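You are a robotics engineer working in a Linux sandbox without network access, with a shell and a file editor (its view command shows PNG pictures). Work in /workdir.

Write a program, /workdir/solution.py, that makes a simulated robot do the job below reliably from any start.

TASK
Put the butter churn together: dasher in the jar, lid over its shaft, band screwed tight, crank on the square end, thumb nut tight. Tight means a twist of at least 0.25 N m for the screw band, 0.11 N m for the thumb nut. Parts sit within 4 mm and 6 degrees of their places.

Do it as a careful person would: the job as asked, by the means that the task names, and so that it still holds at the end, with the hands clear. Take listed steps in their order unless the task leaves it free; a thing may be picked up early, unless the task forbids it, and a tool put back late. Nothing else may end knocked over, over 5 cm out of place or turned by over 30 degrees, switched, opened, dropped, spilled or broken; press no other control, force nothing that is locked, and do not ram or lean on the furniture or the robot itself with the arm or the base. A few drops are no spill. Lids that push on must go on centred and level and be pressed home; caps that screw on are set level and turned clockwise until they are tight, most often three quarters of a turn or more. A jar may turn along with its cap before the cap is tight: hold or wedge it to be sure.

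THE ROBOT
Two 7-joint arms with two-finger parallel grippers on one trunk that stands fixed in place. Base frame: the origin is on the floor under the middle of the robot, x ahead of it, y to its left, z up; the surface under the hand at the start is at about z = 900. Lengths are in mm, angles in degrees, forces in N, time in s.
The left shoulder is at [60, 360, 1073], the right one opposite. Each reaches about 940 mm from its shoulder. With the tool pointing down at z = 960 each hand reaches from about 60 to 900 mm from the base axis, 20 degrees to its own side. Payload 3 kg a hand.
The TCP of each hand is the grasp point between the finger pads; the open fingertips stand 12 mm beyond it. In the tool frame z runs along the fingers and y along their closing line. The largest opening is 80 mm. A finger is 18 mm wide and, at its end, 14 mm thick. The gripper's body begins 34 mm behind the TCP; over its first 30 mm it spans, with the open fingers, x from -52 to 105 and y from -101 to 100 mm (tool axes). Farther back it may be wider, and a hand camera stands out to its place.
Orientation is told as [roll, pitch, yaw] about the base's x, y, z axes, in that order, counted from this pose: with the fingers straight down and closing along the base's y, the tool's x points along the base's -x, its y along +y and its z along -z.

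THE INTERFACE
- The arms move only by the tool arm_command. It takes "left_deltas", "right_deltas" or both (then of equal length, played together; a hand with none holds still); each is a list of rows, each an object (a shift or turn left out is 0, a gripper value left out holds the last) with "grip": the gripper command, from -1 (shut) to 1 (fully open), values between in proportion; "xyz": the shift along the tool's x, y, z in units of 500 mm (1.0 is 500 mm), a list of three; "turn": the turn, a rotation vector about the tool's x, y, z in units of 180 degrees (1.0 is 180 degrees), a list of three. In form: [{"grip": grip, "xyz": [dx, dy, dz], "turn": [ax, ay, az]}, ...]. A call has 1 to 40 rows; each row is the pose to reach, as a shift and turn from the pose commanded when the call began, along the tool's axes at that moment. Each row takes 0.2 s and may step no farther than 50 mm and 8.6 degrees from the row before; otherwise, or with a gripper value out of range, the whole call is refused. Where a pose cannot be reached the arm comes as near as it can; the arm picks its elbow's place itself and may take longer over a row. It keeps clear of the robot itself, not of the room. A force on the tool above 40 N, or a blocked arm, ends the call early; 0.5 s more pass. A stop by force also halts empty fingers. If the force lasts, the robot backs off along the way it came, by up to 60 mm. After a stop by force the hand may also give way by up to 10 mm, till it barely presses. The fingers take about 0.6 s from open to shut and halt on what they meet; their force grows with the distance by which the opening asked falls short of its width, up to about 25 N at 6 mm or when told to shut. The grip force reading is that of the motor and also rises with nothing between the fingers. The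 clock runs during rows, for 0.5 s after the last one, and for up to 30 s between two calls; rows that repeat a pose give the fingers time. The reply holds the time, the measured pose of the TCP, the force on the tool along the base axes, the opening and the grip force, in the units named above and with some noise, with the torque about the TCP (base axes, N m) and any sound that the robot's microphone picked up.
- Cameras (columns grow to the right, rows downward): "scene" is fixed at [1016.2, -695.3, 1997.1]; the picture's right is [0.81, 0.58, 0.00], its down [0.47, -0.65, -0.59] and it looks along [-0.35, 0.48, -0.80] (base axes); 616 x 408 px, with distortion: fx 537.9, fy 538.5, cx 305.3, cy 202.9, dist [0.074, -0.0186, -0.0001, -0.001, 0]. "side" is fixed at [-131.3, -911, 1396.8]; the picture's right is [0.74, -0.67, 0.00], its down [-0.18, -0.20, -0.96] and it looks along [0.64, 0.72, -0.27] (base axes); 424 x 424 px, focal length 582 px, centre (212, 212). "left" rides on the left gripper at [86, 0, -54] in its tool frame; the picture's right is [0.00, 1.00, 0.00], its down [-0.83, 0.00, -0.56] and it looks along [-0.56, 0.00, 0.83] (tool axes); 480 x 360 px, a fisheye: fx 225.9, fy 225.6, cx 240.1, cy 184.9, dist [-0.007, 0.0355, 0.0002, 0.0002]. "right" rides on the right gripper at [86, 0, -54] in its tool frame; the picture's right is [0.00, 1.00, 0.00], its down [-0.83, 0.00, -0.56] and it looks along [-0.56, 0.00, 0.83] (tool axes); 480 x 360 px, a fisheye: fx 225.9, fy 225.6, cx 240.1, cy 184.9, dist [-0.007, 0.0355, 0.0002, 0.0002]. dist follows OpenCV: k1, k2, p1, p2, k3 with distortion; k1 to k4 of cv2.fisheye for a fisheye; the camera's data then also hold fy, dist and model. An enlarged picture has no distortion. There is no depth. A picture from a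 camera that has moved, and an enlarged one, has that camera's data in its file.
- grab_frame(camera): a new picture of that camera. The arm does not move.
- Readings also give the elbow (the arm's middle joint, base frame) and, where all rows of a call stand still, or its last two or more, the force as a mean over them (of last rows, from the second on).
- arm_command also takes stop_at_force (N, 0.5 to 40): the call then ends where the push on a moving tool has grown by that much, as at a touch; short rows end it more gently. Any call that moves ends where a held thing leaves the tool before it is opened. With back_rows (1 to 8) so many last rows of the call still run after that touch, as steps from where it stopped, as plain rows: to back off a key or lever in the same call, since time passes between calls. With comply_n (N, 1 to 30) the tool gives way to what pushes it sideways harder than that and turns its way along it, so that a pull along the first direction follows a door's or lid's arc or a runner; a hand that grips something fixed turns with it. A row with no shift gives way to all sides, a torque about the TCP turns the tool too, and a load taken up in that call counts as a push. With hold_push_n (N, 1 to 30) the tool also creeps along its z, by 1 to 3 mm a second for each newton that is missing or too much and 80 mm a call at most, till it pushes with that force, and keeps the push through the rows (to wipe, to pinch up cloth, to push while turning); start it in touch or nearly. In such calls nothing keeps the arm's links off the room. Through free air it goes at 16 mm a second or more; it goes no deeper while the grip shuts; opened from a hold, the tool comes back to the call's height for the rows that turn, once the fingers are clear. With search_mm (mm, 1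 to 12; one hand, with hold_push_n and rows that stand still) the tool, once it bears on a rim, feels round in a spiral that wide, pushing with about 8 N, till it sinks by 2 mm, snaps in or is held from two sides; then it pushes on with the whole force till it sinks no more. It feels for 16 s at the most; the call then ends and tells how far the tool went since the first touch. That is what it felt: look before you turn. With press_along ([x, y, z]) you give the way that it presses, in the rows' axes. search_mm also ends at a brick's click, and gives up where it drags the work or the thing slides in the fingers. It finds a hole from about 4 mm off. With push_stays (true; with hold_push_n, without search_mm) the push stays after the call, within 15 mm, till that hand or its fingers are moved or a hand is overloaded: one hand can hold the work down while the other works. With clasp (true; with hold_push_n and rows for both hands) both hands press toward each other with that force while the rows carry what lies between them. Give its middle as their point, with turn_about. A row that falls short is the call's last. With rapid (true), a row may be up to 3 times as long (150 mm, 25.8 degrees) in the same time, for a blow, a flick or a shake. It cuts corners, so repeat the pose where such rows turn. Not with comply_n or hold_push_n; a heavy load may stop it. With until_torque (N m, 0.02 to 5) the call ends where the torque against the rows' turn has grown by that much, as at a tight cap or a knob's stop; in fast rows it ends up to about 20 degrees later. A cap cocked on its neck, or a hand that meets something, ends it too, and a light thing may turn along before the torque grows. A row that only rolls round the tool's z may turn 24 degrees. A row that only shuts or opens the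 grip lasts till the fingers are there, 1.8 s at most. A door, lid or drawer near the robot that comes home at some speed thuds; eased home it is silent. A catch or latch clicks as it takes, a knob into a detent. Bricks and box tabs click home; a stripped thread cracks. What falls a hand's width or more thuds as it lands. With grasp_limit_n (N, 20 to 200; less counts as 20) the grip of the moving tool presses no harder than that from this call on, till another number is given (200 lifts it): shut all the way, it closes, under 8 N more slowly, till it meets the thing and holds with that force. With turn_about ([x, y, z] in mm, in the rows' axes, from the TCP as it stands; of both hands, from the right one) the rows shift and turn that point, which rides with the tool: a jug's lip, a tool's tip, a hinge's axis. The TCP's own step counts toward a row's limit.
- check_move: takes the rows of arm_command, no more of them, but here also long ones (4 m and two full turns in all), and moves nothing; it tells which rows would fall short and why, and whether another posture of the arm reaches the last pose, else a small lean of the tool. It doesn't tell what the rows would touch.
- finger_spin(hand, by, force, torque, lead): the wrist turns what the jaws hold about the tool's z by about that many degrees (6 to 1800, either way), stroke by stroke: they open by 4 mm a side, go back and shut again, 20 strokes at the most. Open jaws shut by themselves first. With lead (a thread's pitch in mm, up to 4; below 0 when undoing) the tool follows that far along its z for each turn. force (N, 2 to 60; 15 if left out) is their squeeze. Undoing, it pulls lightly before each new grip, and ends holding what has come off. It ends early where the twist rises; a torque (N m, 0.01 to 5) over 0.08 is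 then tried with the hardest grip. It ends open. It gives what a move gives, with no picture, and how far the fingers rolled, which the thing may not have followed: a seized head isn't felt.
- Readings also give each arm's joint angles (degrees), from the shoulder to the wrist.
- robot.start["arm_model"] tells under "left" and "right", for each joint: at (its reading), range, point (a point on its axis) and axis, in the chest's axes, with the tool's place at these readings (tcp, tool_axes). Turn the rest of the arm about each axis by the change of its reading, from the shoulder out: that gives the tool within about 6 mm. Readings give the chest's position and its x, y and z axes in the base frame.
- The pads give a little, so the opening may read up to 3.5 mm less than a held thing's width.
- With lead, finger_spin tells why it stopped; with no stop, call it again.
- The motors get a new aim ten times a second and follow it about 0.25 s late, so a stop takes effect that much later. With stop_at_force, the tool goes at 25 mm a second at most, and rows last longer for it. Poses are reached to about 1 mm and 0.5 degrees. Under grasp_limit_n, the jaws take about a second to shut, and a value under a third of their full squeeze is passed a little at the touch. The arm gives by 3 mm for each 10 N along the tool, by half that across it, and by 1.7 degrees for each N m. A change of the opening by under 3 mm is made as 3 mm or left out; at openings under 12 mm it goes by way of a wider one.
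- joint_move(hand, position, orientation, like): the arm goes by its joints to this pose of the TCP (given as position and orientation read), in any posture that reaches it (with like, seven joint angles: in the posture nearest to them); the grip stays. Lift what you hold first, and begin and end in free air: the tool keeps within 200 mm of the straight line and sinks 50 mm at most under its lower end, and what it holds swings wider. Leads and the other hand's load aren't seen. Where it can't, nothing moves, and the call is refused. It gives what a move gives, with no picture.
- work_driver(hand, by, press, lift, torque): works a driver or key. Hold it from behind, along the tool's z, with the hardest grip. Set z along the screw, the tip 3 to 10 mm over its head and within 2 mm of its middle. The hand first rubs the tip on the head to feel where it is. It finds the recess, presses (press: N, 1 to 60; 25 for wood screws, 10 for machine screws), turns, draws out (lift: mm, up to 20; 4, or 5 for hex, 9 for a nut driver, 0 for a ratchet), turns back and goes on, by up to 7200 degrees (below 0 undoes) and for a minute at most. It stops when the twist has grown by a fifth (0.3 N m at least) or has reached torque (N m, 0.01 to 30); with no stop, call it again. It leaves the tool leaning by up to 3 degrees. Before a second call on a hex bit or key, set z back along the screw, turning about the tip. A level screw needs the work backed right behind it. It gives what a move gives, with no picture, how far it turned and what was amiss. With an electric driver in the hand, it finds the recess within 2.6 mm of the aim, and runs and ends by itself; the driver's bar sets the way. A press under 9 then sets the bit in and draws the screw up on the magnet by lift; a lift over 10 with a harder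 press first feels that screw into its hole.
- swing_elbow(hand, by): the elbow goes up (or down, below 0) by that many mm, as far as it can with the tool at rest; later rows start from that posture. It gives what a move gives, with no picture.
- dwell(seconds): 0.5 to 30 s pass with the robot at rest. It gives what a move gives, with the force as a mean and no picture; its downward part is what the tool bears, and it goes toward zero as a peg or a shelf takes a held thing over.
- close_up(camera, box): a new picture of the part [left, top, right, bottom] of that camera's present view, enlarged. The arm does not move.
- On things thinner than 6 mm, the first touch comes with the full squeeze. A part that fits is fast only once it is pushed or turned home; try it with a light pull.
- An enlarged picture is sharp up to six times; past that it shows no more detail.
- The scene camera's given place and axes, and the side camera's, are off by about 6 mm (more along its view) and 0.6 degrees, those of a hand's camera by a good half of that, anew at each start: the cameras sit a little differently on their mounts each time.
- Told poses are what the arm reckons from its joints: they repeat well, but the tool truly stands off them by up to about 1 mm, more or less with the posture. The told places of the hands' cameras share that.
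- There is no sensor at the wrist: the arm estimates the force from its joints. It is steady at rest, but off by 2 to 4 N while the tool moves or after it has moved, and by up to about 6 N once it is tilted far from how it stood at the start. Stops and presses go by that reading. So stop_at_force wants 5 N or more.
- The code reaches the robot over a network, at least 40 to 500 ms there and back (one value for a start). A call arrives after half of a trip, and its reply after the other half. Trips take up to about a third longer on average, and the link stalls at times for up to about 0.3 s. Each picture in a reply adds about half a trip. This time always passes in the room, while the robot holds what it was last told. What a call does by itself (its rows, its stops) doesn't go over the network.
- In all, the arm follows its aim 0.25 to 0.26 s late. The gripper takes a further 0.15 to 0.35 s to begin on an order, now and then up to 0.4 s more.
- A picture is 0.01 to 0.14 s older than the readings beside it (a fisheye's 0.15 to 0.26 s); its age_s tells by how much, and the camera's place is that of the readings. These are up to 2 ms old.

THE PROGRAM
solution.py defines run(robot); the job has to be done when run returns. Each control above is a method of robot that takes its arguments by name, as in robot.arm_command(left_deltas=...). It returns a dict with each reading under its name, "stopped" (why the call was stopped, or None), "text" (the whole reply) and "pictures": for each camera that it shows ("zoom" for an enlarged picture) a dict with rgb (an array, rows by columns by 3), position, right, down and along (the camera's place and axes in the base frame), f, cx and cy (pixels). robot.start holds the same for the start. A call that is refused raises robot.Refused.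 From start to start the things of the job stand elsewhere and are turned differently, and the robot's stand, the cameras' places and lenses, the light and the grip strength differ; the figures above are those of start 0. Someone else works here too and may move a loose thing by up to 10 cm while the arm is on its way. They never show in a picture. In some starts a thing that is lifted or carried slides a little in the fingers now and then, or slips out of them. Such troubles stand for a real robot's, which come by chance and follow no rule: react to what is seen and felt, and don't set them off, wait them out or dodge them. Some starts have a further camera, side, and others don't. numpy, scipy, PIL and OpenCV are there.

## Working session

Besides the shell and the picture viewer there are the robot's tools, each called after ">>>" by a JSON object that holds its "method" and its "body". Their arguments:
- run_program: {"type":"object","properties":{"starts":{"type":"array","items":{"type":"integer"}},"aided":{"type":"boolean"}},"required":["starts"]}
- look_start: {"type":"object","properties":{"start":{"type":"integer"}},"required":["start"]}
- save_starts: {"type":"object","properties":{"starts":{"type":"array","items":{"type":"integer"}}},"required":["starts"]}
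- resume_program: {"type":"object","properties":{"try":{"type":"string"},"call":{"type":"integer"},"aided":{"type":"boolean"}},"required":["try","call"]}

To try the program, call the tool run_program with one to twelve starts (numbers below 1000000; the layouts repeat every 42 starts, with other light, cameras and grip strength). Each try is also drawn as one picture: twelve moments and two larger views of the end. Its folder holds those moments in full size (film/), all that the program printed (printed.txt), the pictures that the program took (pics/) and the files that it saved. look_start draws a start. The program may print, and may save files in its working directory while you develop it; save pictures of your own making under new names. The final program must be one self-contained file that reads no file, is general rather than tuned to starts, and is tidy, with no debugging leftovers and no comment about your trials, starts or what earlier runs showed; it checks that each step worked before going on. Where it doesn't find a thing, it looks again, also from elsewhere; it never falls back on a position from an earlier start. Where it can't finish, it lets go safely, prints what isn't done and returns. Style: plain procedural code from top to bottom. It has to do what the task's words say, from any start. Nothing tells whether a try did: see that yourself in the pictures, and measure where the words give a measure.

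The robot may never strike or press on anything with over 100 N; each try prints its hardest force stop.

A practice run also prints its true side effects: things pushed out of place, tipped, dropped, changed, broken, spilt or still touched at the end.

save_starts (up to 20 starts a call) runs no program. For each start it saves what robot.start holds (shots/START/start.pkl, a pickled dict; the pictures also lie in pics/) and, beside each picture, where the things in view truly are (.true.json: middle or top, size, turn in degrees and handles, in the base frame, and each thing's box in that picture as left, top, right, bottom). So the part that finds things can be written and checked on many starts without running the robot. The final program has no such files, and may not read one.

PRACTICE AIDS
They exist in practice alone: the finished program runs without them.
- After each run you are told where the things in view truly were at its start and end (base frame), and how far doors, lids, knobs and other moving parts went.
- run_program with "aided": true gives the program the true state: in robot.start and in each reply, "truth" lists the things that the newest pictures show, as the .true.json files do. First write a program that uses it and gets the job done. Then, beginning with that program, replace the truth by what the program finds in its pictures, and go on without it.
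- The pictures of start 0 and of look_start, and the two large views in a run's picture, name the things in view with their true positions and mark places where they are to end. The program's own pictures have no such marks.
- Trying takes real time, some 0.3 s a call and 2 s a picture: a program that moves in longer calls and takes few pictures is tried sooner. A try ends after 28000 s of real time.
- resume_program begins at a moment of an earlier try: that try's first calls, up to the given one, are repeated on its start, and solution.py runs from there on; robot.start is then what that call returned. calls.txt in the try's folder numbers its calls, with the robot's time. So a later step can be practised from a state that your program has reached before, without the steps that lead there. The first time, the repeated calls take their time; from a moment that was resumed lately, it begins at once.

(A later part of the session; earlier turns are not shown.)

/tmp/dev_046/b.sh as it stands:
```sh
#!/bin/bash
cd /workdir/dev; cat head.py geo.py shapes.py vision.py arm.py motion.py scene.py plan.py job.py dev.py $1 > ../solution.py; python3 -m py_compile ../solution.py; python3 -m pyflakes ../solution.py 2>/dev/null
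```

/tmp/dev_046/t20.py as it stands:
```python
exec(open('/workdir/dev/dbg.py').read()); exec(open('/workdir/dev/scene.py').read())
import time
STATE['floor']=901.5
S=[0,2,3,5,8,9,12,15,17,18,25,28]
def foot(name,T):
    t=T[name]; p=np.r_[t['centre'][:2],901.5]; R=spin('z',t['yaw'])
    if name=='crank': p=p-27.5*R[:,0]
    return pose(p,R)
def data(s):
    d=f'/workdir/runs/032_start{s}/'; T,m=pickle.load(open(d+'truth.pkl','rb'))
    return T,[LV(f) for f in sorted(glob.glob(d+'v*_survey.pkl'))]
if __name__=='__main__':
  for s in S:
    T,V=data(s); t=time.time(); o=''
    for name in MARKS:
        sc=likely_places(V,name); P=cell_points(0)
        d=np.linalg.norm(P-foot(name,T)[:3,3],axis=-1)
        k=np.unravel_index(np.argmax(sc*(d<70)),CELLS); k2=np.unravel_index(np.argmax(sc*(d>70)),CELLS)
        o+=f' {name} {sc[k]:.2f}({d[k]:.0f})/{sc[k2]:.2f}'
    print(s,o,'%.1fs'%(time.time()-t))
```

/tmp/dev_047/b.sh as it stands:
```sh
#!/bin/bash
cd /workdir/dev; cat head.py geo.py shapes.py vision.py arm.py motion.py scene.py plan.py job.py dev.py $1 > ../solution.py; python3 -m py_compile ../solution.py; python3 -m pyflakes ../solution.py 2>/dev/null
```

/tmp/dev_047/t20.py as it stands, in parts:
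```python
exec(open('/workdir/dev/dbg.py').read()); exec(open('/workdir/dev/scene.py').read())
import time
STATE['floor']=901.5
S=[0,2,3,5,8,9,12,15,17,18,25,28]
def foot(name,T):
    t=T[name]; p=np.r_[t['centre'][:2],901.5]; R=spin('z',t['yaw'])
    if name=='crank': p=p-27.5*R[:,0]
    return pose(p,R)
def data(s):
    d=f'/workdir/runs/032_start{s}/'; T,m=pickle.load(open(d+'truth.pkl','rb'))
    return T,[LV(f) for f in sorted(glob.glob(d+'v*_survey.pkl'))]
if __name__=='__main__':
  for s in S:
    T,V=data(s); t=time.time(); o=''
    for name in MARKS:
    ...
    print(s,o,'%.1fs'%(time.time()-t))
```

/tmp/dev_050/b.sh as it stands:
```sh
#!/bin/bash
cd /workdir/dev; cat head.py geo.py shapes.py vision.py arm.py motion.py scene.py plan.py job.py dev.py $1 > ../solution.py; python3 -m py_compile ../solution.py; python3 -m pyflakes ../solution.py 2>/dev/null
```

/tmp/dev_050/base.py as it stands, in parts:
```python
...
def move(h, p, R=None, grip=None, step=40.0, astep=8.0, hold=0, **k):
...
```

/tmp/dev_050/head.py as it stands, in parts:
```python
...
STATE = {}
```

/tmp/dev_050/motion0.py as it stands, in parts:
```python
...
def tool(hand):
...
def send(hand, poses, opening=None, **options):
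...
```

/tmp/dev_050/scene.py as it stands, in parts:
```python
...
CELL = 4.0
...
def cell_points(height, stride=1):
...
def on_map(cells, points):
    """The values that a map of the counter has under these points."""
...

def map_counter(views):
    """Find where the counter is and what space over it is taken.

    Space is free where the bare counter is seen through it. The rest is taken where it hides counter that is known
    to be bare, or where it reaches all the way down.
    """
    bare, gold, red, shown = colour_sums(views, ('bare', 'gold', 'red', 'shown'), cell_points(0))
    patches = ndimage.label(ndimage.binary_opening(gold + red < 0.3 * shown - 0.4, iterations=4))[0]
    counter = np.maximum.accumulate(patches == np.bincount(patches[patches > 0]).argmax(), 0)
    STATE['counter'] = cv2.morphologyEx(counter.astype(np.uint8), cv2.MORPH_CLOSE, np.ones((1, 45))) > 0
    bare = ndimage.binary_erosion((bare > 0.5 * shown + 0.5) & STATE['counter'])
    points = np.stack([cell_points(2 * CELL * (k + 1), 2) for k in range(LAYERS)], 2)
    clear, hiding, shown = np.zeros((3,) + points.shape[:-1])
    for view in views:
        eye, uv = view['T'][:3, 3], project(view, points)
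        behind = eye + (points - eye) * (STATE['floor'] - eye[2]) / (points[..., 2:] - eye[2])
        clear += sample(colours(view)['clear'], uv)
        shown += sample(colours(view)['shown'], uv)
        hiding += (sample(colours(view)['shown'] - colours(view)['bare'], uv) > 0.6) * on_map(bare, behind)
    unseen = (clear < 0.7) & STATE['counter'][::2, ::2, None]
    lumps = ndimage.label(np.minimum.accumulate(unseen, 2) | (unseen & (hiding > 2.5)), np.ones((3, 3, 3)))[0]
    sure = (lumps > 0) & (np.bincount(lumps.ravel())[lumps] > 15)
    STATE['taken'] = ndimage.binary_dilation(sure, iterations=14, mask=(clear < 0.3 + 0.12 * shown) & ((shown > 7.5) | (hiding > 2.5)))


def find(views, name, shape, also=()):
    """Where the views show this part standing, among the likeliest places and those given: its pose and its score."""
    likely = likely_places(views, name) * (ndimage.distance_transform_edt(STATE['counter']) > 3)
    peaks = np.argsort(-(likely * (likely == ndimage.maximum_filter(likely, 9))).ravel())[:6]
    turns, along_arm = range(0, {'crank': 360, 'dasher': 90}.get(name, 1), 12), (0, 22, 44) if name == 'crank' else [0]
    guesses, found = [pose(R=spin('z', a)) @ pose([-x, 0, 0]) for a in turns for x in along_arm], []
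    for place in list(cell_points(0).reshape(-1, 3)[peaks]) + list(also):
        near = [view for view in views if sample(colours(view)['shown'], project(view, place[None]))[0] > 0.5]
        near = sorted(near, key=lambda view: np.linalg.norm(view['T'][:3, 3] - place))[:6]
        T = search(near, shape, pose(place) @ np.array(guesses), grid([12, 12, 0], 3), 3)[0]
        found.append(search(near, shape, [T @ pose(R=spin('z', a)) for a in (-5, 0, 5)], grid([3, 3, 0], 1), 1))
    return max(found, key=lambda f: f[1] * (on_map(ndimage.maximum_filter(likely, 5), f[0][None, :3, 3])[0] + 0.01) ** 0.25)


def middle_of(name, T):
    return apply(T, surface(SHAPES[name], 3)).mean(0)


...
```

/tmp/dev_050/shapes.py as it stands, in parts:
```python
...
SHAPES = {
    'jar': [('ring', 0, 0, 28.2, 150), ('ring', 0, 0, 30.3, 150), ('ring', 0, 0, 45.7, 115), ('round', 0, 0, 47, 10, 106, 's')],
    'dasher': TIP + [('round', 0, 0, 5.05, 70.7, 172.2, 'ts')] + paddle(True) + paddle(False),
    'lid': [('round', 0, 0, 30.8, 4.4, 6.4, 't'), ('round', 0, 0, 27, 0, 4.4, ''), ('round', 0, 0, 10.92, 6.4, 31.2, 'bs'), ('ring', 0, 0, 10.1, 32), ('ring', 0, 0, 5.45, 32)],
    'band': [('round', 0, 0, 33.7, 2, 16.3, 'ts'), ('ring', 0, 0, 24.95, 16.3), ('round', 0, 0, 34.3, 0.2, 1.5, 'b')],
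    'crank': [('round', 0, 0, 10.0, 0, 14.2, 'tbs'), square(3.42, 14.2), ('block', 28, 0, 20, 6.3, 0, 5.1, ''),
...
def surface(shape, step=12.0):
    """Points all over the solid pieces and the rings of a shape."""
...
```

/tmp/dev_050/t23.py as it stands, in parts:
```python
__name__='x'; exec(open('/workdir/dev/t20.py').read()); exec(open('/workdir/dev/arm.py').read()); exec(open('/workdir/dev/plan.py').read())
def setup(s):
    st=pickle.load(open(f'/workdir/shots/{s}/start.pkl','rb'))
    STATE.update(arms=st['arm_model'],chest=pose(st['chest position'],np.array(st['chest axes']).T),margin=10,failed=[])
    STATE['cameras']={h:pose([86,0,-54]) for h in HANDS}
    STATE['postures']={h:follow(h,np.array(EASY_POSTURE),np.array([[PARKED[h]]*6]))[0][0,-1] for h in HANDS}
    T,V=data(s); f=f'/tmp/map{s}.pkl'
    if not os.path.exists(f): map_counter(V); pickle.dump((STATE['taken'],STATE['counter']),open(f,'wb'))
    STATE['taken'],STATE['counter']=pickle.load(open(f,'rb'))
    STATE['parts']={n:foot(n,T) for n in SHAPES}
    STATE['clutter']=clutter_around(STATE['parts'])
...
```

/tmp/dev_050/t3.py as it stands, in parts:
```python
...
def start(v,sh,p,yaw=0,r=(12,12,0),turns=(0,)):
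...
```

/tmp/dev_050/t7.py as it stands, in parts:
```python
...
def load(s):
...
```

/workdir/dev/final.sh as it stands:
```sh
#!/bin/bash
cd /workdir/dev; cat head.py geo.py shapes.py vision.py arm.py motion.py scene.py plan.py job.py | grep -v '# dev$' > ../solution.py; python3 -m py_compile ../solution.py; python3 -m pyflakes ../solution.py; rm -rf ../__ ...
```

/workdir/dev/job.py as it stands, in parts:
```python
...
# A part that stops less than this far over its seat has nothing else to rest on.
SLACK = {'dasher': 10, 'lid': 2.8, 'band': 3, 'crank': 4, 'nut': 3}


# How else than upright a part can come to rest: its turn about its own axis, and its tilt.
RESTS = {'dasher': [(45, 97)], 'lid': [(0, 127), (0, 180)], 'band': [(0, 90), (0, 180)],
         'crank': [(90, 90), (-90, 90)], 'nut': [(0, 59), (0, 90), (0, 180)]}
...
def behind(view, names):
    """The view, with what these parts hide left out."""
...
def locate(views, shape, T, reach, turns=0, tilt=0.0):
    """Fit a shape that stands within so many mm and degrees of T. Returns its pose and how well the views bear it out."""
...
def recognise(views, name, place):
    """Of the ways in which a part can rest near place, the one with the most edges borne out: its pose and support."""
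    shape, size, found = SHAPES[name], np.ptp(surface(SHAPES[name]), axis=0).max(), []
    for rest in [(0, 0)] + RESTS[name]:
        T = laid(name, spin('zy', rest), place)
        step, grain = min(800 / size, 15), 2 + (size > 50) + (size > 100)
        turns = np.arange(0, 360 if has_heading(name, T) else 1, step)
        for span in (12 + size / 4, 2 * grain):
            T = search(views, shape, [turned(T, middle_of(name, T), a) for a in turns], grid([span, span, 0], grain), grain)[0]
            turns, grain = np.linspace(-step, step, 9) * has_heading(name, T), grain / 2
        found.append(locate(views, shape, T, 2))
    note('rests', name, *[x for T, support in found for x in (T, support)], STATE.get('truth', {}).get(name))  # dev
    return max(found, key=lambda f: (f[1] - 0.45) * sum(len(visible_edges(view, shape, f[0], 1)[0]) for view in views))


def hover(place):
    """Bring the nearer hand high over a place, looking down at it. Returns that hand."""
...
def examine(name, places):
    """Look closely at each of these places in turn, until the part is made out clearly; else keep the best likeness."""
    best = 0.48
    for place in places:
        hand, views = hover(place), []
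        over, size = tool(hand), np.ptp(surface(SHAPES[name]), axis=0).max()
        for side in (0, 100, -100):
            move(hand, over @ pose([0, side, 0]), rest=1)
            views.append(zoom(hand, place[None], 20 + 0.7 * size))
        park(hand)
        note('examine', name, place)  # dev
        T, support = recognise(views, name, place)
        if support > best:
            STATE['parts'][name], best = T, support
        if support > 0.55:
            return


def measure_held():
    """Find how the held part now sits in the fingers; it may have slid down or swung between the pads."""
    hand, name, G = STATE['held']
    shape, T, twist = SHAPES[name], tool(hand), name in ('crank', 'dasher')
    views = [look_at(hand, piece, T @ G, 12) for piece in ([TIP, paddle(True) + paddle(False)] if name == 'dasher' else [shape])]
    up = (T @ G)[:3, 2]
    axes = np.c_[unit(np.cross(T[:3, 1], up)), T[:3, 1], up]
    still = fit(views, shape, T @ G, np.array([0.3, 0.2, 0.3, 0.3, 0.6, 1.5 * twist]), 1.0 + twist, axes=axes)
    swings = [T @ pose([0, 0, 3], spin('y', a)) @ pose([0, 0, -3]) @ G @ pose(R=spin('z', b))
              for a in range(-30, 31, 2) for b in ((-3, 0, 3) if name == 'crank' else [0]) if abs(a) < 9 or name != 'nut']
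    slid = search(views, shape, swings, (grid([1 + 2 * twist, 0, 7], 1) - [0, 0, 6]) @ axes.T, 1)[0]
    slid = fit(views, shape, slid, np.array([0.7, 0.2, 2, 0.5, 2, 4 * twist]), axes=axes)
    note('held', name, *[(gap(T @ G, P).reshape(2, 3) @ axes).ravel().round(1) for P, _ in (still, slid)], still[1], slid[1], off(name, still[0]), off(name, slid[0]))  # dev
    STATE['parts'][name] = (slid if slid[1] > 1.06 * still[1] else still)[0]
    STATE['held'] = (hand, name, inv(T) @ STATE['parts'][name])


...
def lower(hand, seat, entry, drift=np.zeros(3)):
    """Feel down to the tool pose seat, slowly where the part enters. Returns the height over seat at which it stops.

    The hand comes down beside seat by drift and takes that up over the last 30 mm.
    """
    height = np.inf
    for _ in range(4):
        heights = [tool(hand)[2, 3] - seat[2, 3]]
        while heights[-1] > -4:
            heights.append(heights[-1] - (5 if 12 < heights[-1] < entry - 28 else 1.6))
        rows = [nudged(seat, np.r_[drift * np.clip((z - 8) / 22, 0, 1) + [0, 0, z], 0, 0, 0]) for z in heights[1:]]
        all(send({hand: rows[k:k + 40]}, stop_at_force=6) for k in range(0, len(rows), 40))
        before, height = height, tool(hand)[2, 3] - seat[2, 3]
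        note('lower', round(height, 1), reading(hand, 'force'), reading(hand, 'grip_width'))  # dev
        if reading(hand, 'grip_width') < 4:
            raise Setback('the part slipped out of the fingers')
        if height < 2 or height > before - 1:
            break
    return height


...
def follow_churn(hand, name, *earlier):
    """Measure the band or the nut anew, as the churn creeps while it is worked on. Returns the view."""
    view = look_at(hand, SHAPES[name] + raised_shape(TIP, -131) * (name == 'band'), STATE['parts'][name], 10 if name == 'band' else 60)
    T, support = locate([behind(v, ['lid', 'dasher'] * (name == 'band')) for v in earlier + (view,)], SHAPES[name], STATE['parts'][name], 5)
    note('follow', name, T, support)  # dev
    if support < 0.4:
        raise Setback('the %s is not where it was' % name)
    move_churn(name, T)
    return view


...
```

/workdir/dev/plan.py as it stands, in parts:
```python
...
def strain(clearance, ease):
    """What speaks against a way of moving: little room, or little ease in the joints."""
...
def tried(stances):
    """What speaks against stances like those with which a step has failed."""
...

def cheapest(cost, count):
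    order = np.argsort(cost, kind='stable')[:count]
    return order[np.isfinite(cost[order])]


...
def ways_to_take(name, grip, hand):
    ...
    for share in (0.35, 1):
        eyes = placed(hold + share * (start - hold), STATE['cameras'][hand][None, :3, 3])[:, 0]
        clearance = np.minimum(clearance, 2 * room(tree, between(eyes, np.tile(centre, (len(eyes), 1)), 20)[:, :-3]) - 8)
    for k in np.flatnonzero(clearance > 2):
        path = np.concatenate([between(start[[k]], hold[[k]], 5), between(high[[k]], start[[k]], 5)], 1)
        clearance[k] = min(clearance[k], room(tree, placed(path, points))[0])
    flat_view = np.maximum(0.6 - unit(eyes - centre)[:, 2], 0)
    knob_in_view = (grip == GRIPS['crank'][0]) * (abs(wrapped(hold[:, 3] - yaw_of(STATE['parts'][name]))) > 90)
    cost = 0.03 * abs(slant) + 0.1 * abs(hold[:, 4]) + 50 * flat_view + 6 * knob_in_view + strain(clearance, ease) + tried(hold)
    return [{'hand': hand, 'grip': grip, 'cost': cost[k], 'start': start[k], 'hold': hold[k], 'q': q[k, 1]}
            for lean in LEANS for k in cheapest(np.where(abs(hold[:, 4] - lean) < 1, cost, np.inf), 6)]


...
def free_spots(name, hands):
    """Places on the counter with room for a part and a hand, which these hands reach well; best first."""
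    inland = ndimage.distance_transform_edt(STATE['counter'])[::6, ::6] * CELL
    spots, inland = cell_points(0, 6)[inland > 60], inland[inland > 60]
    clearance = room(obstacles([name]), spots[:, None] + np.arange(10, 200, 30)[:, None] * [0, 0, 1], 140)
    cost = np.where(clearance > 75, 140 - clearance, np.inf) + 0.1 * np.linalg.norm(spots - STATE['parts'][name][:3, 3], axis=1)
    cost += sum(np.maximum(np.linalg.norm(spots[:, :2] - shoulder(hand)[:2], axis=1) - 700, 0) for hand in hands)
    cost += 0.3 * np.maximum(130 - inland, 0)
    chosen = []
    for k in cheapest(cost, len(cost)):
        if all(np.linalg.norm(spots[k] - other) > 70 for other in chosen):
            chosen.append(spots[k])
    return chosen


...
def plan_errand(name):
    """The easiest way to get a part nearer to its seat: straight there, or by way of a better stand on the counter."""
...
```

```bash
cd /workdir/dev; (timeout 570 python3 t23.py go > /tmp/plan_before.txt 2>&1 &) ; sleep 8
python3 - <<'E'
def sub(f,old,new):
    s=open(f).read(); assert s.count(old)==1,(f,old); open(f,'w').write(s.replace(old,new))
sub('job.py',"if abs(a) < 9 or name != 'nut']","if abs(a) <= SWING[name]]")
sub('job.py','''SLACK = {'dasher': 10, 'lid': 2.8, 'band': 3, 'crank': 4, 'nut': 3}

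''','''SLACK = {'dasher': 10, 'lid': 2.8, 'band': 3, 'crank': 4, 'nut': 3}

# How far a part's swing between the pads is searched for. The band is seen along its axis, where a swing hardly shows.
SWING = {'dasher': 30, 'lid': 30, 'band': 2, 'crank': 30, 'nut': 8}
''')
sub('job.py',"        all(send({hand: rows[k:k + 40]}, stop_at_force=6) for k in range(0, len(rows), 40))\n","        move(hand, rows, step=5.5, stop_at_force=6)\n")
sub('scene.py','''def map_counter(views):''','''def inland(points):
    """How far these points are inside the counter's edge."""
    return on_map(CELL * ndimage.distance_transform_edt(STATE['counter']), points)


def map_counter(views):''')
sub('scene.py',"(ndimage.distance_transform_edt(STATE['counter']) > 3)","(inland(cell_points(0)) > 12.5)")
sub('plan.py','''    inland = ndimage.distance_transform_edt(STATE['counter'])[::6, ::6] * CELL
    spots, inland = cell_points(0, 6)[inland > 60], inland[inland > 60]
''','''    spots = cell_points(0, 6)[inland(cell_points(0, 6)) > 60]
''')
sub('plan.py',"0.3 * np.maximum(130 - inland, 0)","3 * brink(spots)")
sub('plan.py','''def cheapest(cost, count):''','''def brink(points):
    """What speaks against holding or standing a part near the counter's edge."""
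    return 0.1 * np.maximum(140 - inland(points), 0)


def cheapest(cost, count):''')
sub('plan.py','''    cost = 0.03 * abs(slant) + 0.1 * abs(hold[:, 4]) + 50 * flat_view + 6 * knob_in_view + strain(clearance, ease) + tried(hold)
''','''    cost = 0.03 * abs(slant) + 0.1 * abs(hold[:, 4]) + 50 * flat_view + 6 * knob_in_view
    cost += strain(clearance, ease) + tried(hold) + brink(start[:, :3])
''')
E
timeout 560 python3 t23.py go > /tmp/plan_after.txt 2>&1; wc -l /tmp/plan_*.txt; paste -d'\n' /tmp/plan_before.txt /tmp/plan_after.txt | head -70 | cut -c1-170
```

```text
  80 /tmp/plan_after.txt
   0 /tmp/plan_before.txt
  80 total

start 0 [662. -11.] [707, 695] 22047

  dasher left   cost 3.2 pick [ 789.   -8. 1069.  -40.   30.] via [  0.   0. 110.] to [661. -10. -36.] [30. 25.] 4s

  lid    left   cost 3.7 pick [673. 147. 932.  50.  -0.] via [64. 76. 46.] to [662. -11.  54.] [30. 22.] 10s

  band   right  cost 17.4 pick [ 713. -318.  917. -130.  -50.] via [  0.   0. 110.] to [ 662.  -13. -102.] [17. 25.] 5s

  crank  right  cost 23.1 pick [ 704. -185.  917.  104.  -15.] via [  0.   0. 110.] to [661. -11. 199.] [20. 40.] 5s

  nut    right  cost 12.2 pick [ 770. -103.  917.  -80.  -15.] via [  0.   0. 110.] to [662. -12. -53.] [24. 15.] 2s

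start 2 [755.  25.] [771, 794] 14873

  dasher left   cost 6.2 pick [ 768.  181. 1069. -190.  -30.] via [  0.   0. 110.] to [ 754.   25. -191.] [30. 37.] 4s

  lid    left   cost 4.4 pick [ 772.  282.  931. -190.  -15.] via [  0.   0. 110.] to [ 754.   25. -187.] [30. 27.] 4s

  band   right  cost 57.4 pick [ 794. -122.  918.  200.  -42.] via [-59. -22.  90.] to [753.  24. 204.] [15. 28.] 9s

  crank  right  cost 19.4 pick [ 696. -158.  918.   70.   30.] via [  0.   0. 110.] to [754.  25.  14.] [24. 21.] 3s

  nut    right  cost 184.8 pick [ 905. -127.  918.  180.  -42.] via [-100.    0.   46.] to [753.  25. 190.] [ 3. 50.] 2s

start 3 [508. 197.] [476, 714] 30618

  dasher left   cost 1.3 pick [ 586.   72. 1070.    0.   -0.] via [  0.   0. 110.] to [508. 197.  -1.] [30. 43.] 6s

  lid    left   cost 2.5 pick [ 667. -126.  931.  -90.   15.] via [  0.   0. 110.] to [508. 198. -89.] [30. 24.] 8s

  band   right  cost 19.0 pick [ 542. -214.  917.   70.  -50.] via [34. 94. 46.] to [506. 198. 153.] [17. 26.] 8s

  crank  right  cost 4.9 pick [568. -54. 917.  28.  15.] via [  0.   0. 110.] to [507. 197.  30.] [30. 28.] 8s

  nut    right  cost 1.9 pick [667. -13. 916.  50.  -0.] via [  0.   0. 110.] to [508. 197. 181.] [30. 27.] 5s

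start 5 [762. -71.] [823, 759] 14423

  dasher right  cost 11.4 pick [ 684.  193. 1069.  220.  -42.] via [  0.   0. 110.] to [760. -72. 201.] [30. 24.] 3s

  lid    left   cost 5.8 pick [ 724.   83.  931. -200.  -30.] via [  0.   0. 110.] to [ 761.  -70. -211.] [30. 31.] 7s

  band   right  cost 18.6 pick [ 695. -225.  917.  170.  -50.] via [  0.   0. 110.] to [760. -71. 177.] [17. 46.] 4s

  RELAY crank  right knob cost 63.0 pick [ 787. -310.  933.   30.   30.] via [-55. -32.  90.] to [ 739. -624.   43.] [11. 42.] 2s

  crank  right  cost 7.0 pick [ 727. -567.  918.  -67.   30.] via [  0.   0. 110.] to [761. -72.  21.] [30. 35.] 3s

  nut    right  cost 7.6 pick [ 708. -351.  918.  170.  -30.] via [  0.   0. 110.] to [761. -71. 169.] [30. 47.] 4s

start 8 [649.   1.] [689, 691] 26152

  dasher left   cost 1.8 pick [ 720.  129. 1069. -200.  -15.] via [  0.   0. 110.] to [ 648.    1. -198.] [30. 31.] 4s

  lid    left   cost 5.0 pick [591. 168. 932.  20.  -0.] via [94. 34. 46.] to [649.   1.  44.] [28. 26.] 6s

  band   right  cost 48.1 pick [ 733. -184.  918.  170.  -42.] via [-62.  11.  90.] to [647.   1. 167.] [10. 49.] 9s

  crank  right  cost 20.9 pick [ 715. -291.  917.  149.  -50.] via [-85.  51.  46.] to [647.   1. 171.] [30. 42.] 2s

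  nut    right  cost 23.4 pick [746. -64. 918.  90.  30.] via [  0.   0. 110.] to [649.  -0.  89.] [17. 30.] 2s

start 9 [555.  68.] [574, 654] 33058

  dasher left   cost 0.3 pick [ 644.  200. 1070.   50.   -0.] via [  0.   0. 110.] to [555.  68.  44.] [30. 40.] 6s

  lid    left   cost 1.5 pick [545. 256. 932. -10.  -0.] via [ 62. -11.  90.] to [555.  68.  -2.] [30. 47.] 11s

  band   right  cost 24.1 pick [ 595. -170.  917.  140.  -50.] via [-48.  41.  90.] to [553.  69. 150.] [17. 42.] 8s
```

```bash
cd /workdir/dev; cat /tmp/plan_before.txt | wc -l; sed -i "s|^def setup(s):|if os.environ.get('OLD'): brink=lambda p: np.zeros(p.shape[:-1])\ndef setup(s):|" t23.py; grep -n "^S=\|S *= *" t20.py | head -3
export OMP_NUM_THREADS=1 OPENBLAS_NUM_THREADS=1
(OLD=1 python3 -u t23.py go > /tmp/plan_before.txt 2>&1 &); python3 -u t23.py go > /tmp/plan_after.txt 2>&1; sleep 20; wc -l /tmp/plan_*.txt
```

```text
77
4:S=[0,2,3,5,8,9,12,15,17,18,25,28]
   80 /tmp/plan_after.txt
   81 /tmp/plan_before.txt
  161 total
```

```bash
cd /workdir/dev; diff <(sed 's/ [0-9]*s$//; s/  */ /g' /tmp/plan_before.txt) <(sed 's/ [0-9]*s$//; s/  */ /g' /tmp/plan_after.txt) | cut -c1-140 | grep -v "^---"
```

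```text
3,5c3,5
<  lid left cost 0.4 pick [ 673. 147. 932. -140. -0.] via [ 0. 0. 110.] to [ 662. -11. -136.] [30. 29.]
<  band right cost 13.8 pick [ 713. -318. 917. -130. -50.] via [ 0. 0. 110.] to [ 662. -13. -102.] [17. 25.]
<  crank right cost 18.9 pick [ 704. -185. 917. 104. -15.] via [ 0. 0. 110.] to [661. -11. 199.] [20. 40.]
>  lid left cost 3.7 pick [673. 147. 932. 50. -0.] via [64. 76. 46.] to [662. -11. 54.] [30. 22.]
>  band right cost 17.4 pick [ 713. -318. 917. -130. -50.] via [ 0. 0. 110.] to [ 662. -13. -102.] [17. 25.]
>  crank right cost 23.1 pick [ 704. -185. 917. 104. -15.] via [ 0. 0. 110.] to [661. -11. 199.] [20. 40.]
8,11c8,11
<  dasher left cost 3.3 pick [ 768. 181. 1069. -190. -30.] via [ 0. 0. 110.] to [ 754. 25. -191.] [30. 37.]
<  lid left cost 2.0 pick [ 772. 282. 931. -190. -15.] via [ 0. 0. 110.] to [ 754. 25. -187.] [30. 27.]
<  band right cost 51.3 pick [ 794. -122. 918. 200. -42.] via [-59. -22. 90.] to [753. 24. 204.] [15. 28.]
<  crank right cost 9.4 pick [ 696. -158. 918. 70. 30.] via [ 0. 0. 110.] to [754. 25. 14.] [24. 21.]
>  dasher left cost 6.2 pick [ 768. 181. 1069. -190. -30.] via [ 0. 0. 110.] to [ 754. 25. -191.] [30. 37.]
>  lid left cost 4.4 pick [ 772. 282. 931. -190. -15.] via [ 0. 0. 110.] to [ 754. 25. -187.] [30. 27.]
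>  band right cost 57.4 pick [ 794. -122. 918. 200. -42.] via [-59. -22. 90.] to [753. 24. 204.] [15. 28.]
>  crank right cost 19.4 pick [ 696. -158. 918. 70. 30.] via [ 0. 0. 110.] to [754. 25. 14.] [24. 21.]
14c14
<  dasher left cost 0.3 pick [ 586. 72. 1070. 0. -0.] via [ 0. 0. 110.] to [508. 197. -1.] [30. 43.]
>  dasher left cost 1.3 pick [ 586. 72. 1070. 0. -0.] via [ 0. 0. 110.] to [508. 197. -1.] [30. 43.]
16,17c16,17
<  band right cost 13.8 pick [ 539. -215. 917. 160. -50.] via [ 0. 0. 110.] to [506. 198. 163.] [17. 25.]
<  crank right cost 2.1 pick [568. -54. 917. 28. 15.] via [ 0. 0. 110.] to [507. 197. 30.] [30. 28.]
>  band right cost 19.0 pick [ 542. -214. 917. 70. -50.] via [34. 94. 46.] to [506. 198. 153.] [17. 26.]
>  crank right cost 4.9 pick [568. -54. 917. 28. 15.] via [ 0. 0. 110.] to [507. 197. 30.] [30. 28.]
20,25c20,25
<  dasher right cost 4.6 pick [ 685. 193. 1069. 200. -30.] via [-59. -22. 90.] to [761. -72. 201.] [30. 27.]
<  lid left cost 3.4 pick [ 724. 83. 931. -200. -30.] via [ 0. 0. 110.] to [ 761. -70. -211.] [30. 31.]
<  band right cost 13.3 pick [ 695. -225. 917. 170. -50.] via [ 0. 0. 110.] to [760. -71. 177.] [17. 48.]
<  RELAY crank right knob cost 59.7 pick [ 787. -310. 933. 30. 30.] via [-86. -50. 46.] to [ 718. -575. 46.] [22. 52.]
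<  crank right cost 5.6 pick [ 703. -519. 918. -64. 30.] via [ 0. 0. 110.] to [761. -72. 41.] [30. 34.]
<  nut right cost 3.1 pick [ 708. -351. 917. 170. -15.] via [-62. 11. 90.] to [761. -71. 169.] [30. 32.]
>  dasher right cost 11.4 pick [ 684. 193. 1069. 220. -42.] via [ 0. 0. 110.] to [760. -72. 201.] [30. 24.]
>  lid left cost 5.8 pick [ 724. 83. 931. -200. -30.] via [ 0. 0. 110.] to [ 761. -70. -211.] [30. 31.]
>  band right cost 18.6 pick [ 695. -225. 917. 170. -50.] via [ 0. 0. 110.] to [760. -71. 177.] [17. 46.]
>  RELAY crank right knob cost 63.0 pick [ 787. -310. 933. 30. 30.] via [-55. -32. 90.] to [ 739. -624. 43.] [11. 42.]
>  crank right cost 7.0 pick [ 727. -567. 918. -67. 30.] via [ 0. 0. 110.] to [761. -72. 21.] [30. 35.]
>  nut right cost 7.6 pick [ 708. -351. 918. 170. -30.] via [ 0. 0. 110.] to [761. -71. 169.] [30. 47.]
28,30c28,30
<  lid left cost 0.4 pick [ 591. 168. 932. -200. -0.] via [ 0. 0. 110.] to [ 649. 1. -196.] [30. 29.]
<  band right cost 45.6 pick [ 733. -184. 918. 170. -42.] via [-62. 11. 90.] to [647. 1. 167.] [10. 49.]
<  crank right cost 14.3 pick [ 715. -291. 917. 149. -50.] via [-85. 51. 46.] to [647. 1. 171.] [30. 42.]
>  lid left cost 5.0 pick [591. 168. 932. 20. -0.] via [94. 34. 46.] to [649. 1. 44.] [28. 26.]
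>  band right cost 48.1 pick [ 733. -184. 918. 170. -42.] via [-62. 11. 90.] to [647. 1. 167.] [10. 49.]
>  crank right cost 20.9 pick [ 715. -291. 917. 149. -50.] via [-85. 51. 46.] to [647. 1. 171.] [30. 42.]
34,35c34,35
<  lid left cost 0.4 pick [545. 256. 932. 40. -0.] via [ 0. 0. 110.] to [555. 68. 48.] [30. 35.]
<  band right cost 18.2 pick [ 595. -170. 917. 150. -50.] via [-55. 32. 90.] to [553. 69. 140.] [17. 36.]
>  lid left cost 1.5 pick [545. 256. 932. -10. -0.] via [ 62. -11. 90.] to [555. 68. -2.] [30. 47.]
>  band right cost 24.1 pick [ 595. -170. 917. 140. -50.] via [-48. 41. 90.] to [553. 69. 150.] [17. 42.]
38c38
<  nut left cost 6.4 pick [ 577. -49. 917. -130. -50.] via [-41. -48. 90.] to [ 553. 66. -136.] [30. 38.]
>  nut left cost 12.8 pick [ 577. -49. 917. -130. -50.] via [-41. -48. 90.] to [ 553. 66. -136.] [30. 38.]
41,44c41,44
<  lid left cost 2.0 pick [ 741. 276. 931. -190. -15.] via [ 0. 0. 110.] to [ 760. 63. -199.] [30. 27.]
<  band right cost 13.3 pick [ 650. -133. 917. 170. -50.] via [ 0. 0. 110.] to [759. 63. 171.] [17. 38.]
<  crank left cost 29.0 pick [ 730. -104. 917. -176. -15.] via [-63. -4. 90.] to [ 760. 63. -173.] [30. 23.]
<  nut right cost 7.2 pick [ 723. -167. 917. 140. -50.] via [-48. 41. 90.] to [759. 64. 166.] [30. 35.]
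>  lid left cost 3.8 pick [ 741. 276. 931. -140. -15.] via [ 0. 0. 110.] to [ 760. 63. -169.] [30. 28.]
>  band left cost 23.1 pick [ 650. -133. 917. -170. -50.] via [ 0. 0. 110.] to [ 759. 63. -169.] [17. 45.]
>  crank left cost 32.7 pick [ 729. -104. 918. 4. 30.] via [ 0. 0. 110.] to [760. 63. 7.] [20. 23.]
>  nut left cost 9.7 pick [ 724. -167. 918. -30. 30.] via [ 0. 0. 110.] to [760. 64. -44.] [26. 23.]
47,50c47,50
<  lid right cost 2.2 pick [662. 140. 931. 70. 15.] via [ 0. 0. 110.] to [ 636. -124. 78.] [30. 24.]
<  RELAY band right cost 47.6 pick [ 757. -121. 918. 130. 30.] via [ 0. 0. 110.] to [631. 56. 0.] [29. 12.]
<  band left cost 13.3 pick [633. 58. 917. 70. -50.] via [ 0. 0. 110.] to [ 637. -121. 62.] [17. 25.]
<  crank right cost 6.9 pick [ 629. -370. 917. 90. 15.] via [ 0. -63. 90.] to [ 636. -124. 128.] [29. 53.]
>  lid right cost 5.0 pick [662. 140. 931. 110. 15.] via [ 22. -59. 90.] to [ 636. -124. 118.] [30. 22.]
>  RELAY band right cost 44.7 pick [ 757. -121. 918. -50. -30.] via [ 0. 0. 110.] to [ 680. -593. -87.] [29. 13.]
>  band right cost 15.5 pick [ 680. -594. 917. -100. -50.] via [ 0. 0. 110.] to [ 636. -125. -101.] [17. 32.]
>  crank right cost 13.7 pick [ 629. -370. 917. 90. 15.] via [ 0. -63. 90.] to [ 636. -124. 128.] [29. 53.]
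54,57c54,57
<  lid left cost 3.3 pick [592. 170. 931. 60. 30.] via [ 0. 0. 110.] to [585. 278. 65.] [30. 45.]
<  band right cost 13.6 pick [608. 14. 917. 160. -50.] via [ 0. 0. 110.] to [584. 279. 191.] [17. 35.]
<  RELAY crank right knob cost 27.8 pick [ 671. -176. 933. 30. 30.] via [-55. -32. 90.] to [587. 63. 33.] [30. 38.]
<  crank left cost 3.1 pick [584. 7. 917. 76. 15.] via [ 0. 0. 110.] to [585. 279. 21.] [30. 24.]
>  lid left cost 8.9 pick [592. 170. 931. 60. 30.] via [ 0. 0. 110.] to [585. 278. 65.] [30. 45.]
>  band right cost 17.3 pick [608. 12. 917. 200. -50.] via [ 0. 0. 110.] to [584. 279. 191.] [17. 35.]
>  RELAY crank right knob cost 35.3 pick [ 671. -176. 933. 30. 30.] via [-55. -32. 90.] to [609. 63. 34.] [30. 38.]
>  crank left cost 7.9 pick [608. 7. 917. 77. 15.] via [ 0. 0. 110.] to [585. 279. 21.] [30. 22.]
61,65c61,65
<  lid left cost 2.4 pick [ 705. 207. 931. -110. -15.] via [ 0. 0. 110.] to [ 751. 45. -168.] [30. 28.]
<  RELAY band right cost 34.1 pick [ 808. -242. 918. 40. 30.] via [-48. -41. 90.] to [ 727. -113. 25.] [29. 41.]
<  band left cost 13.3 pick [ 726. -112. 917. -170. -50.] via [ 0. 0. 110.] to [ 750. 45. -173.] [17. 32.]
<  RELAY crank right knob cost 78.8 pick [ 903. -149. 932. 150. -50.] via [-55. 32. 90.] to [672. 233. 248.] [ 9. 22.]
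<  crank left cost 22.4 pick [729. 224. 917. -1. -15.] via [ 0. 0. 110.] to [ 751. 45. -198.] [29. 8.]
>  lid left cost 12.6 pick [704. 209. 931. -70. 30.] via [ 0. 0. 110.] to [751. 46. -68.] [30. 29.]
>  RELAY band right cost 45.1 pick [ 808. -242. 918. 40. 30.] via [-48. -41. 90.] to [ 727. -113. 25.] [29. 41.]
>  band right cost 20.8 pick [ 726. -112. 917. 190. -50.] via [ 0. 0. 110.] to [750. 45. 187.] [17. 38.]
>  RELAY crank right knob cost 85.5 pick [ 903. -149. 932. 150. -50.] via [-55. 32. 90.] to [672. 233. 248.] [ 9. 22.]
>  crank left cost 29.1 pick [729. 224. 917. -1. -15.] via [ 0. 0. 110.] to [ 751. 45. -198.] [29. 8.]
68c68
<  dasher left cost 2.3 pick [ 792. 309. 1069. -180. -15.] via [ 0. 0. 110.] to [ 709. 81. -172.] [30. 24.]
>  dasher left cost 2.7 pick [ 792. 309. 1069. -180. -15.] via [ 0. 0. 110.] to [ 709. 81. -172.] [30. 24.]
70,73c70,73
<  band left cost 18.3 pick [ 750. -50. 917. -140. -50.] via [-48. -41. 90.] to [ 708. 80. -143.] [17. 21.]
<  RELAY crank right knob cost 164.0 pick [877. -14. 932. 180. -50.] via [ 0. 0. 110.] to [692. 228. 162.] [5. 2.]
<  crank left cost 2.2 pick [ 728. 273. 917. -128. 15.] via [ 0. 0. 110.] to [ 710. 82. -102.] [30. 25.]
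<  nut right cost 27.7 pick [ 819. -131. 918. 50. 30.] via [-41. -48. 90.] to [709. 80. 52.] [15. 25.]
>  band left cost 27.3 pick [ 750. -50. 917. -140. -50.] via [-48. -41. 90.] to [ 708. 80. -143.] [17. 21.]
>  RELAY crank right knob cost 170.5 pick [877. -14. 932. 180. -50.] via [ 0. 0. 110.] to [692. 228. 162.] [5. 2.]
>  crank left cost 8.7 pick [ 728. 273. 917. -128. 15.] via [ 0. 0. 110.] to [ 710. 82. -102.] [30. 25.]
>  nut right cost 29.4 pick [ 819. -131. 918. 50. 30.] via [-41. -48. 90.] to [709. 80. 52.] [15. 25.]
75c75
<  dasher right cost 0.9 pick [ 574. 4. 1070. 50. -0.] via [ 0. 0. 110.] to [663. -98. 120.] [30. 26.]
>  dasher right cost 4.1 pick [ 574. 4. 1070. 0. -0.] via [63. 0. 90.] to [663. -98. -50.] [30. 17.]
77,81c77,80
<  band right cost 14.8 pick [ 617. -289. 917. 140. -50.] via [ 0. 0. 110.] to [661. -96. 135.] [17. 40.]
<  RELAY crank right knob cost 36.0 pick [ 729. -190. 934. 120. -0.] via [ 0. 0. 110.] to [531. 99. 106.] [14. 32.]
<  crank right cost 1.8 pick [585. 80. 917. 150. 15.] via [ 0. 0. 110.] to [664. -98. 150.] [30. 25.]
<  nut right cost 0.4 pick [ 537. -138. 916. 0. -0.] via [ 0. 0. 110.] to [663. -98. -1.] [30. 28.]
< .] [30. 28.]
>  band right cost 17.9 pick [ 617. -289. 917. 140. -50.] via [ 0. 0. 110.] to [661. -96. 135.] [17. 40.]
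>  RELAY crank right knob cost 38.4 pick [ 729. -190. 934. 120. -0.] via [ 0. 0. 110.] to [ 605. -594. 103.] [14. 32.]
>  crank right cost 4.1 pick [ 657. -616. 917. 147. 15.] via [ 0. 0. 110.] to [663. -99. 120.] [30. 22.]
>  nut right cost 10.7 pick [ 537. -138. 916. 0. -0.] via [ 0. 0. 110.] to [663. -98. -1.] [30. 28.]
```

```bash
cd /workdir/dev; python3 - <<'E'
def sub(f,old,new):
    s=open(f).read(); assert s.count(old)==1,(f,old); open(f,'w').write(s.replace(old,new))
sub('plan.py','''def brink(points):
    """What speaks against holding or standing a part near the counter's edge."""
    return 0.1 * np.maximum(140 - inland(points), 0)
''','''def brink(name, points):
    """What speaks against holding or standing a part near the counter's edge."""
    return 0.2 * np.maximum(60 + size_of(name) / 2 - inland(points), 0)
''')
sub('plan.py',"3 * brink(spots)","brink(name, spots)")
sub('plan.py','''    cost = 0.03 * abs(slant) + 0.1 * abs(hold[:, 4]) + 50 * flat_view + 6 * knob_in_view
    cost += strain(clearance, ease) + tried(hold) + brink(start[:, :3])
    return [{'hand': hand, 'grip': grip, 'cost': cost[k], 'start': start[k], 'hold': hold[k], 'q': q[k, 1]}
            for lean in LEANS for k in cheapest(np.where(abs(hold[:, 4] - lean) < 1, cost, np.inf), 6)]
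''','''    cost = 0.03 * abs(slant) + 0.1 * abs(hold[:, 4]) + 50 * flat_view + 6 * knob_in_view + strain(clearance, ease) + tried(hold)
    full = cost + brink(name, start[:, :3])
    chosen = {k for lean in LEANS for rank in (cost, full) for k in cheapest(np.where(abs(hold[:, 4] - lean) < 1, rank, np.inf), 6)}
    return [{'hand': hand, 'grip': grip, 'cost': full[k], 'start': start[k], 'hold': hold[k], 'q': q[k, 1]} for k in sorted(chosen)]
''')
sub('scene.py','''def middle_of(name, T):''','''def size_of(name):
    return np.ptp(surface(SHAPES[name]), axis=0).max()


def middle_of(name, T):''')
sub('job.py',"shape, size, found = SHAPES[name], np.ptp(surface(SHAPES[name]), axis=0).max(), []","shape, size, found = SHAPES[name], size_of(name), []")
sub('job.py','''        hand, views = hover(place), []
        over, size = tool(hand), np.ptp(surface(SHAPES[name]), axis=0).max()
''','''        hand, views = hover(place), []
        over = tool(hand)
''')
sub('job.py',"20 + 0.7 * size))","20 + 0.7 * size_of(name)))")
E
sed -i 's/brink=lambda p:/brink=lambda n,p:/' t23.py
cat > t51.py <<'E'
import sys; A0=sys.argv[1:]; sys.argv=['x','x']
exec(open('/workdir/dev/sv.py').read())
import time
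def note(*a): pass
B=brink
for d in sorted(glob.glob('/workdir/runs/04[689]_*')+glob.glob('/workdir/runs/051_*'))[int(A0[0])::2]:
    f=glob.glob(d+'/state_survey*.pkl')
    if not f: continue
    STATE.update(pickle.load(open(f[0],'rb')))
    P=STATE['parts']['dasher']; e=inland(P[None,:3,3])[0]
    if e>150: continue
    out=[]
    for brink in (lambda n,p: np.zeros(p.shape[:-1]), B):
        t=time.time(); p=plan_errand('dasher')
        out.append('%s%s c%.0f %s via %s in %.0f %s %.0fs'%(p['hand'],' RELAY'*p['relay'],p['cost'],p['hold'][3:5].round(),(p['start']-p['hold'])[:3].round(),inland(p['start'][None,:3])[0],np.round(p['dbg']),time.time()-t))
    print(d.split('/')[-1],'edge',round(e),' || '.join(out),flush=True)
E
export OMP_NUM_THREADS=1 OPENBLAS_NUM_THREADS=1; python3 t51.py 0 > /tmp/a0 2>&1 & python3 t51.py 1 > /tmp/a1 2>&1; wait; cat /tmp/a0 /tmp/a1 | sed 's/  */ /g'
```

```text
048_start28 edge 70 right c1 [70. -0.] via [ 0. 0. 110.] in 70 [30. 29.] 6s || right c6 [10. -0.] via [98. 17. 46.] in 168 [30. 16.] 8s
049_start44 edge 113 left c3 [-200. -30.] via [ 0. 0. 110.] in 112 [30. 27.] 4s || left c13 [-200. -30.] via [ 0. 0. 110.] in 112 [30. 27.] 5s
049_start46 edge 91 right c3 [210. -15.] via [-55. -32. 90.] in 36 [30. 28.] 5s || right c17 [220. -15.] via [ 0. 0. 110.] in 90 [30. 22.] 6s
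049_start48 edge 137 left c2 [-150. -15.] via [ 0. 0. 110.] in 136 [30. 27.] 6s || left c7 [-150. -15.] via [ 0. 0. 110.] in 136 [30. 27.] 6s
049_start67 edge 137 left c2 [-190. -15.] via [ 0. 0. 110.] in 136 [30. 24.] 3s || left c7 [-190. -15.] via [ 0. 0. 110.] in 136 [30. 24.] 3s
051_start47 edge 78 right c5 [210. -30.] via [-55. -32. 90.] in 22 [30. 31.] 4s || left c21 [-190. -42.] via [ 0. 0. 110.] in 76 [30. 31.] 5s
051_start53 edge 138 left c2 [-150. -15.] via [ 0. 0. 110.] in 137 [30. 28.] 5s || left c6 [-70. -15.] via [ 22. -59. 90.] in 160 [30. 16.] 6s
051_start58 edge 21 right c2 [120. -15.] via [ 0. 0. 110.] in 21 [30. 29.] 6s || right c27 [-50. -42.] via [ 41. -48. 90.] in 63 [30. 17.] 7s
051_start61 edge 88 left c0 [30. -0.] via [ 0. 0. 110.] in 88 [30. 32.] 6s || left c2 [30. -0.] via [86. 50. 46.] in 173 [30. 28.] 7s
046_start16 edge 20 right c2 [120. -15.] via [ 0. 0. 110.] in 20 [30. 28.] 5s || right c27 [-40. -42.] via [ 48. -41. 90.] in 70 [30. 14.] 6s
046_start19 edge 87 left c0 [70. -0.] via [ 0. 0. 110.] in 87 [30. 29.] 5s || left c2 [30. -0.] via [86. 50. 46.] in 173 [30. 28.] 5s
046_start23 edge 84 right c2 [210. -15.] via [ 0. 0. 110.] in 83 [30. 23.] 5s || left c17 [ 60. -50.] via [32. 55. 90.] in 112 [30. 19.] 6s
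048_start27 edge 129 left c3 [-150. -15.] via [ 0. 0. 110.] in 128 [30. 23.] 5s || left c9 [-150. -15.] via [ 0. 0. 110.] in 128 [30. 23.] 4s
048_start29 edge 127 left c2 [-150. -15.] via [ 0. 0. 110.] in 126 [30. 32.] 2s || left c9 [-150. -15.] via [ 0. 0. 110.] in 126 [30. 32.] 3s
049_start45 edge 130 left c0 [ 0. -0.] via [ 0. 0. 110.] in 130 [30. 43.] 5s || left c1 [50. -0.] via [41. 48. 90.] in 170 [30. 34.] 5s
049_start47 edge 78 right c5 [210. -30.] via [-55. -32. 90.] in 22 [30. 32.] 2s || left c21 [-190. -42.] via [ 0. 0. 110.] in 76 [30. 33.] 3s
049_start49 edge 127 left c0 [ 0. -0.] via [ 0. 0. 110.] in 127 [30. 35.] 4s || left c2 [10. -0.] via [62. 11. 90.] in 189 [30. 23.] 6s
049_start70 edge 65 right c1 [80. -0.] via [ 0. 0. 110.] in 65 [30. 26.] 4s || right c6 [10. -0.] via [98. 17. 46.] in 163 [29. 16.] 6s
```

```bash
cd /workdir/dev; grep -h "PLAN dasher" ../runs/04*/log.txt ../runs/05*/log.txt | sed 's/  */ /g' | grep -o " -\?[0-9]*\.\] \[" | sort | uniq -c | sort -rn | head -12; grep "rests" ../runs/051_start58/log.txt | cut -c1-110 | awk '{print}' | grep -E " 0\.(4[5-9]|5)" 
python3 - <<'E'
def sub(f,old,new):
    s=open(f).read(); assert s.count(old)==1,(f,old); open(f,'w').write(s.replace(old,new))
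sub('job.py',"    best = 0.48\n","    best = 0.48 if name == 'nut' else 0.55\n")
sub('job.py',"""    T, support = locate([behind(v, ['lid', 'dasher'] * (name == 'band')) for v in earlier + (view,)], SHAPES[name], STATE['parts'][name], 5)
""","""    views = [behind(v, ['lid', 'dasher'] * (name == 'band')) for v in earlier + (view,)]
    T, support = locate(views, SHAPES[name], STATE['parts'][name], 12 if name == 'band' else 5)
""")
E
./b.sh
```

```text
     42  -15.] [
     42  -0.] [
     20  -30.] [
     12  15.] [
      8  30.] [
      6  45.] [
      6  -50.] [
      6  -42.] [
      3  56.] [
      3  54.] [
186 c99 v46 rests dasher (1091.8 295.1 900.7 y-153.4 t0.0) 0.46 (1083.7 294.7 927.9 y87.3 t97.0) 0.36 {'name':
295 c155 v70 rests dasher (909.6 -363.4 900.9 y-56.2 t0.0) 0.40 (916.1 -426.9 928.4 y164.8 t97.0) 0.49 {'name'
318 c163 v73 rests dasher (924.5 -411.2 900.6 y67.8 t0.0) 0.37 (919.9 -462.7 927.9 y175.9 t97.0) 0.47 {'name':
488 c238 v104 rests dasher (1096.6 296.3 900.7 y-148.4 t0.0) 0.49 (1081.3 289.9 928.3 y85.3 t97.0) 0.35 {'name
585 c289 v126 rests dasher (1093.3 295.1 901.1 y-63.3 t0.0) 0.46 (1087.8 295.3 928.6 y82.3 t97.0) 0.34 {'name'
624 c305 v132 rests dasher (1092.0 295.1 900.7 y-153.4 t0.0) 0.49 (1081.4 294.1 928.5 y88.3 t97.0) 0.37 {'name
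772 c372 v160 rests dasher (1094.2 295.2 900.9 y-153.4 t0.0) 0.49 (1083.5 294.3 927.8 y88.3 t97.0) 0.38 {'name
872 c423 v182 rests dasher (1093.5 294.9 901.2 y-64.3 t0.0) 0.46 (1083.1 293.5 928.2 y88.3 t97.0) 0.36 {'name'
915 c439 v188 rests dasher (1094.1 294.9 900.9 y-153.4 t0.0) 0.45 (1085.9 295.1 927.8 y86.3 t97.0) 0.34 {'name
```

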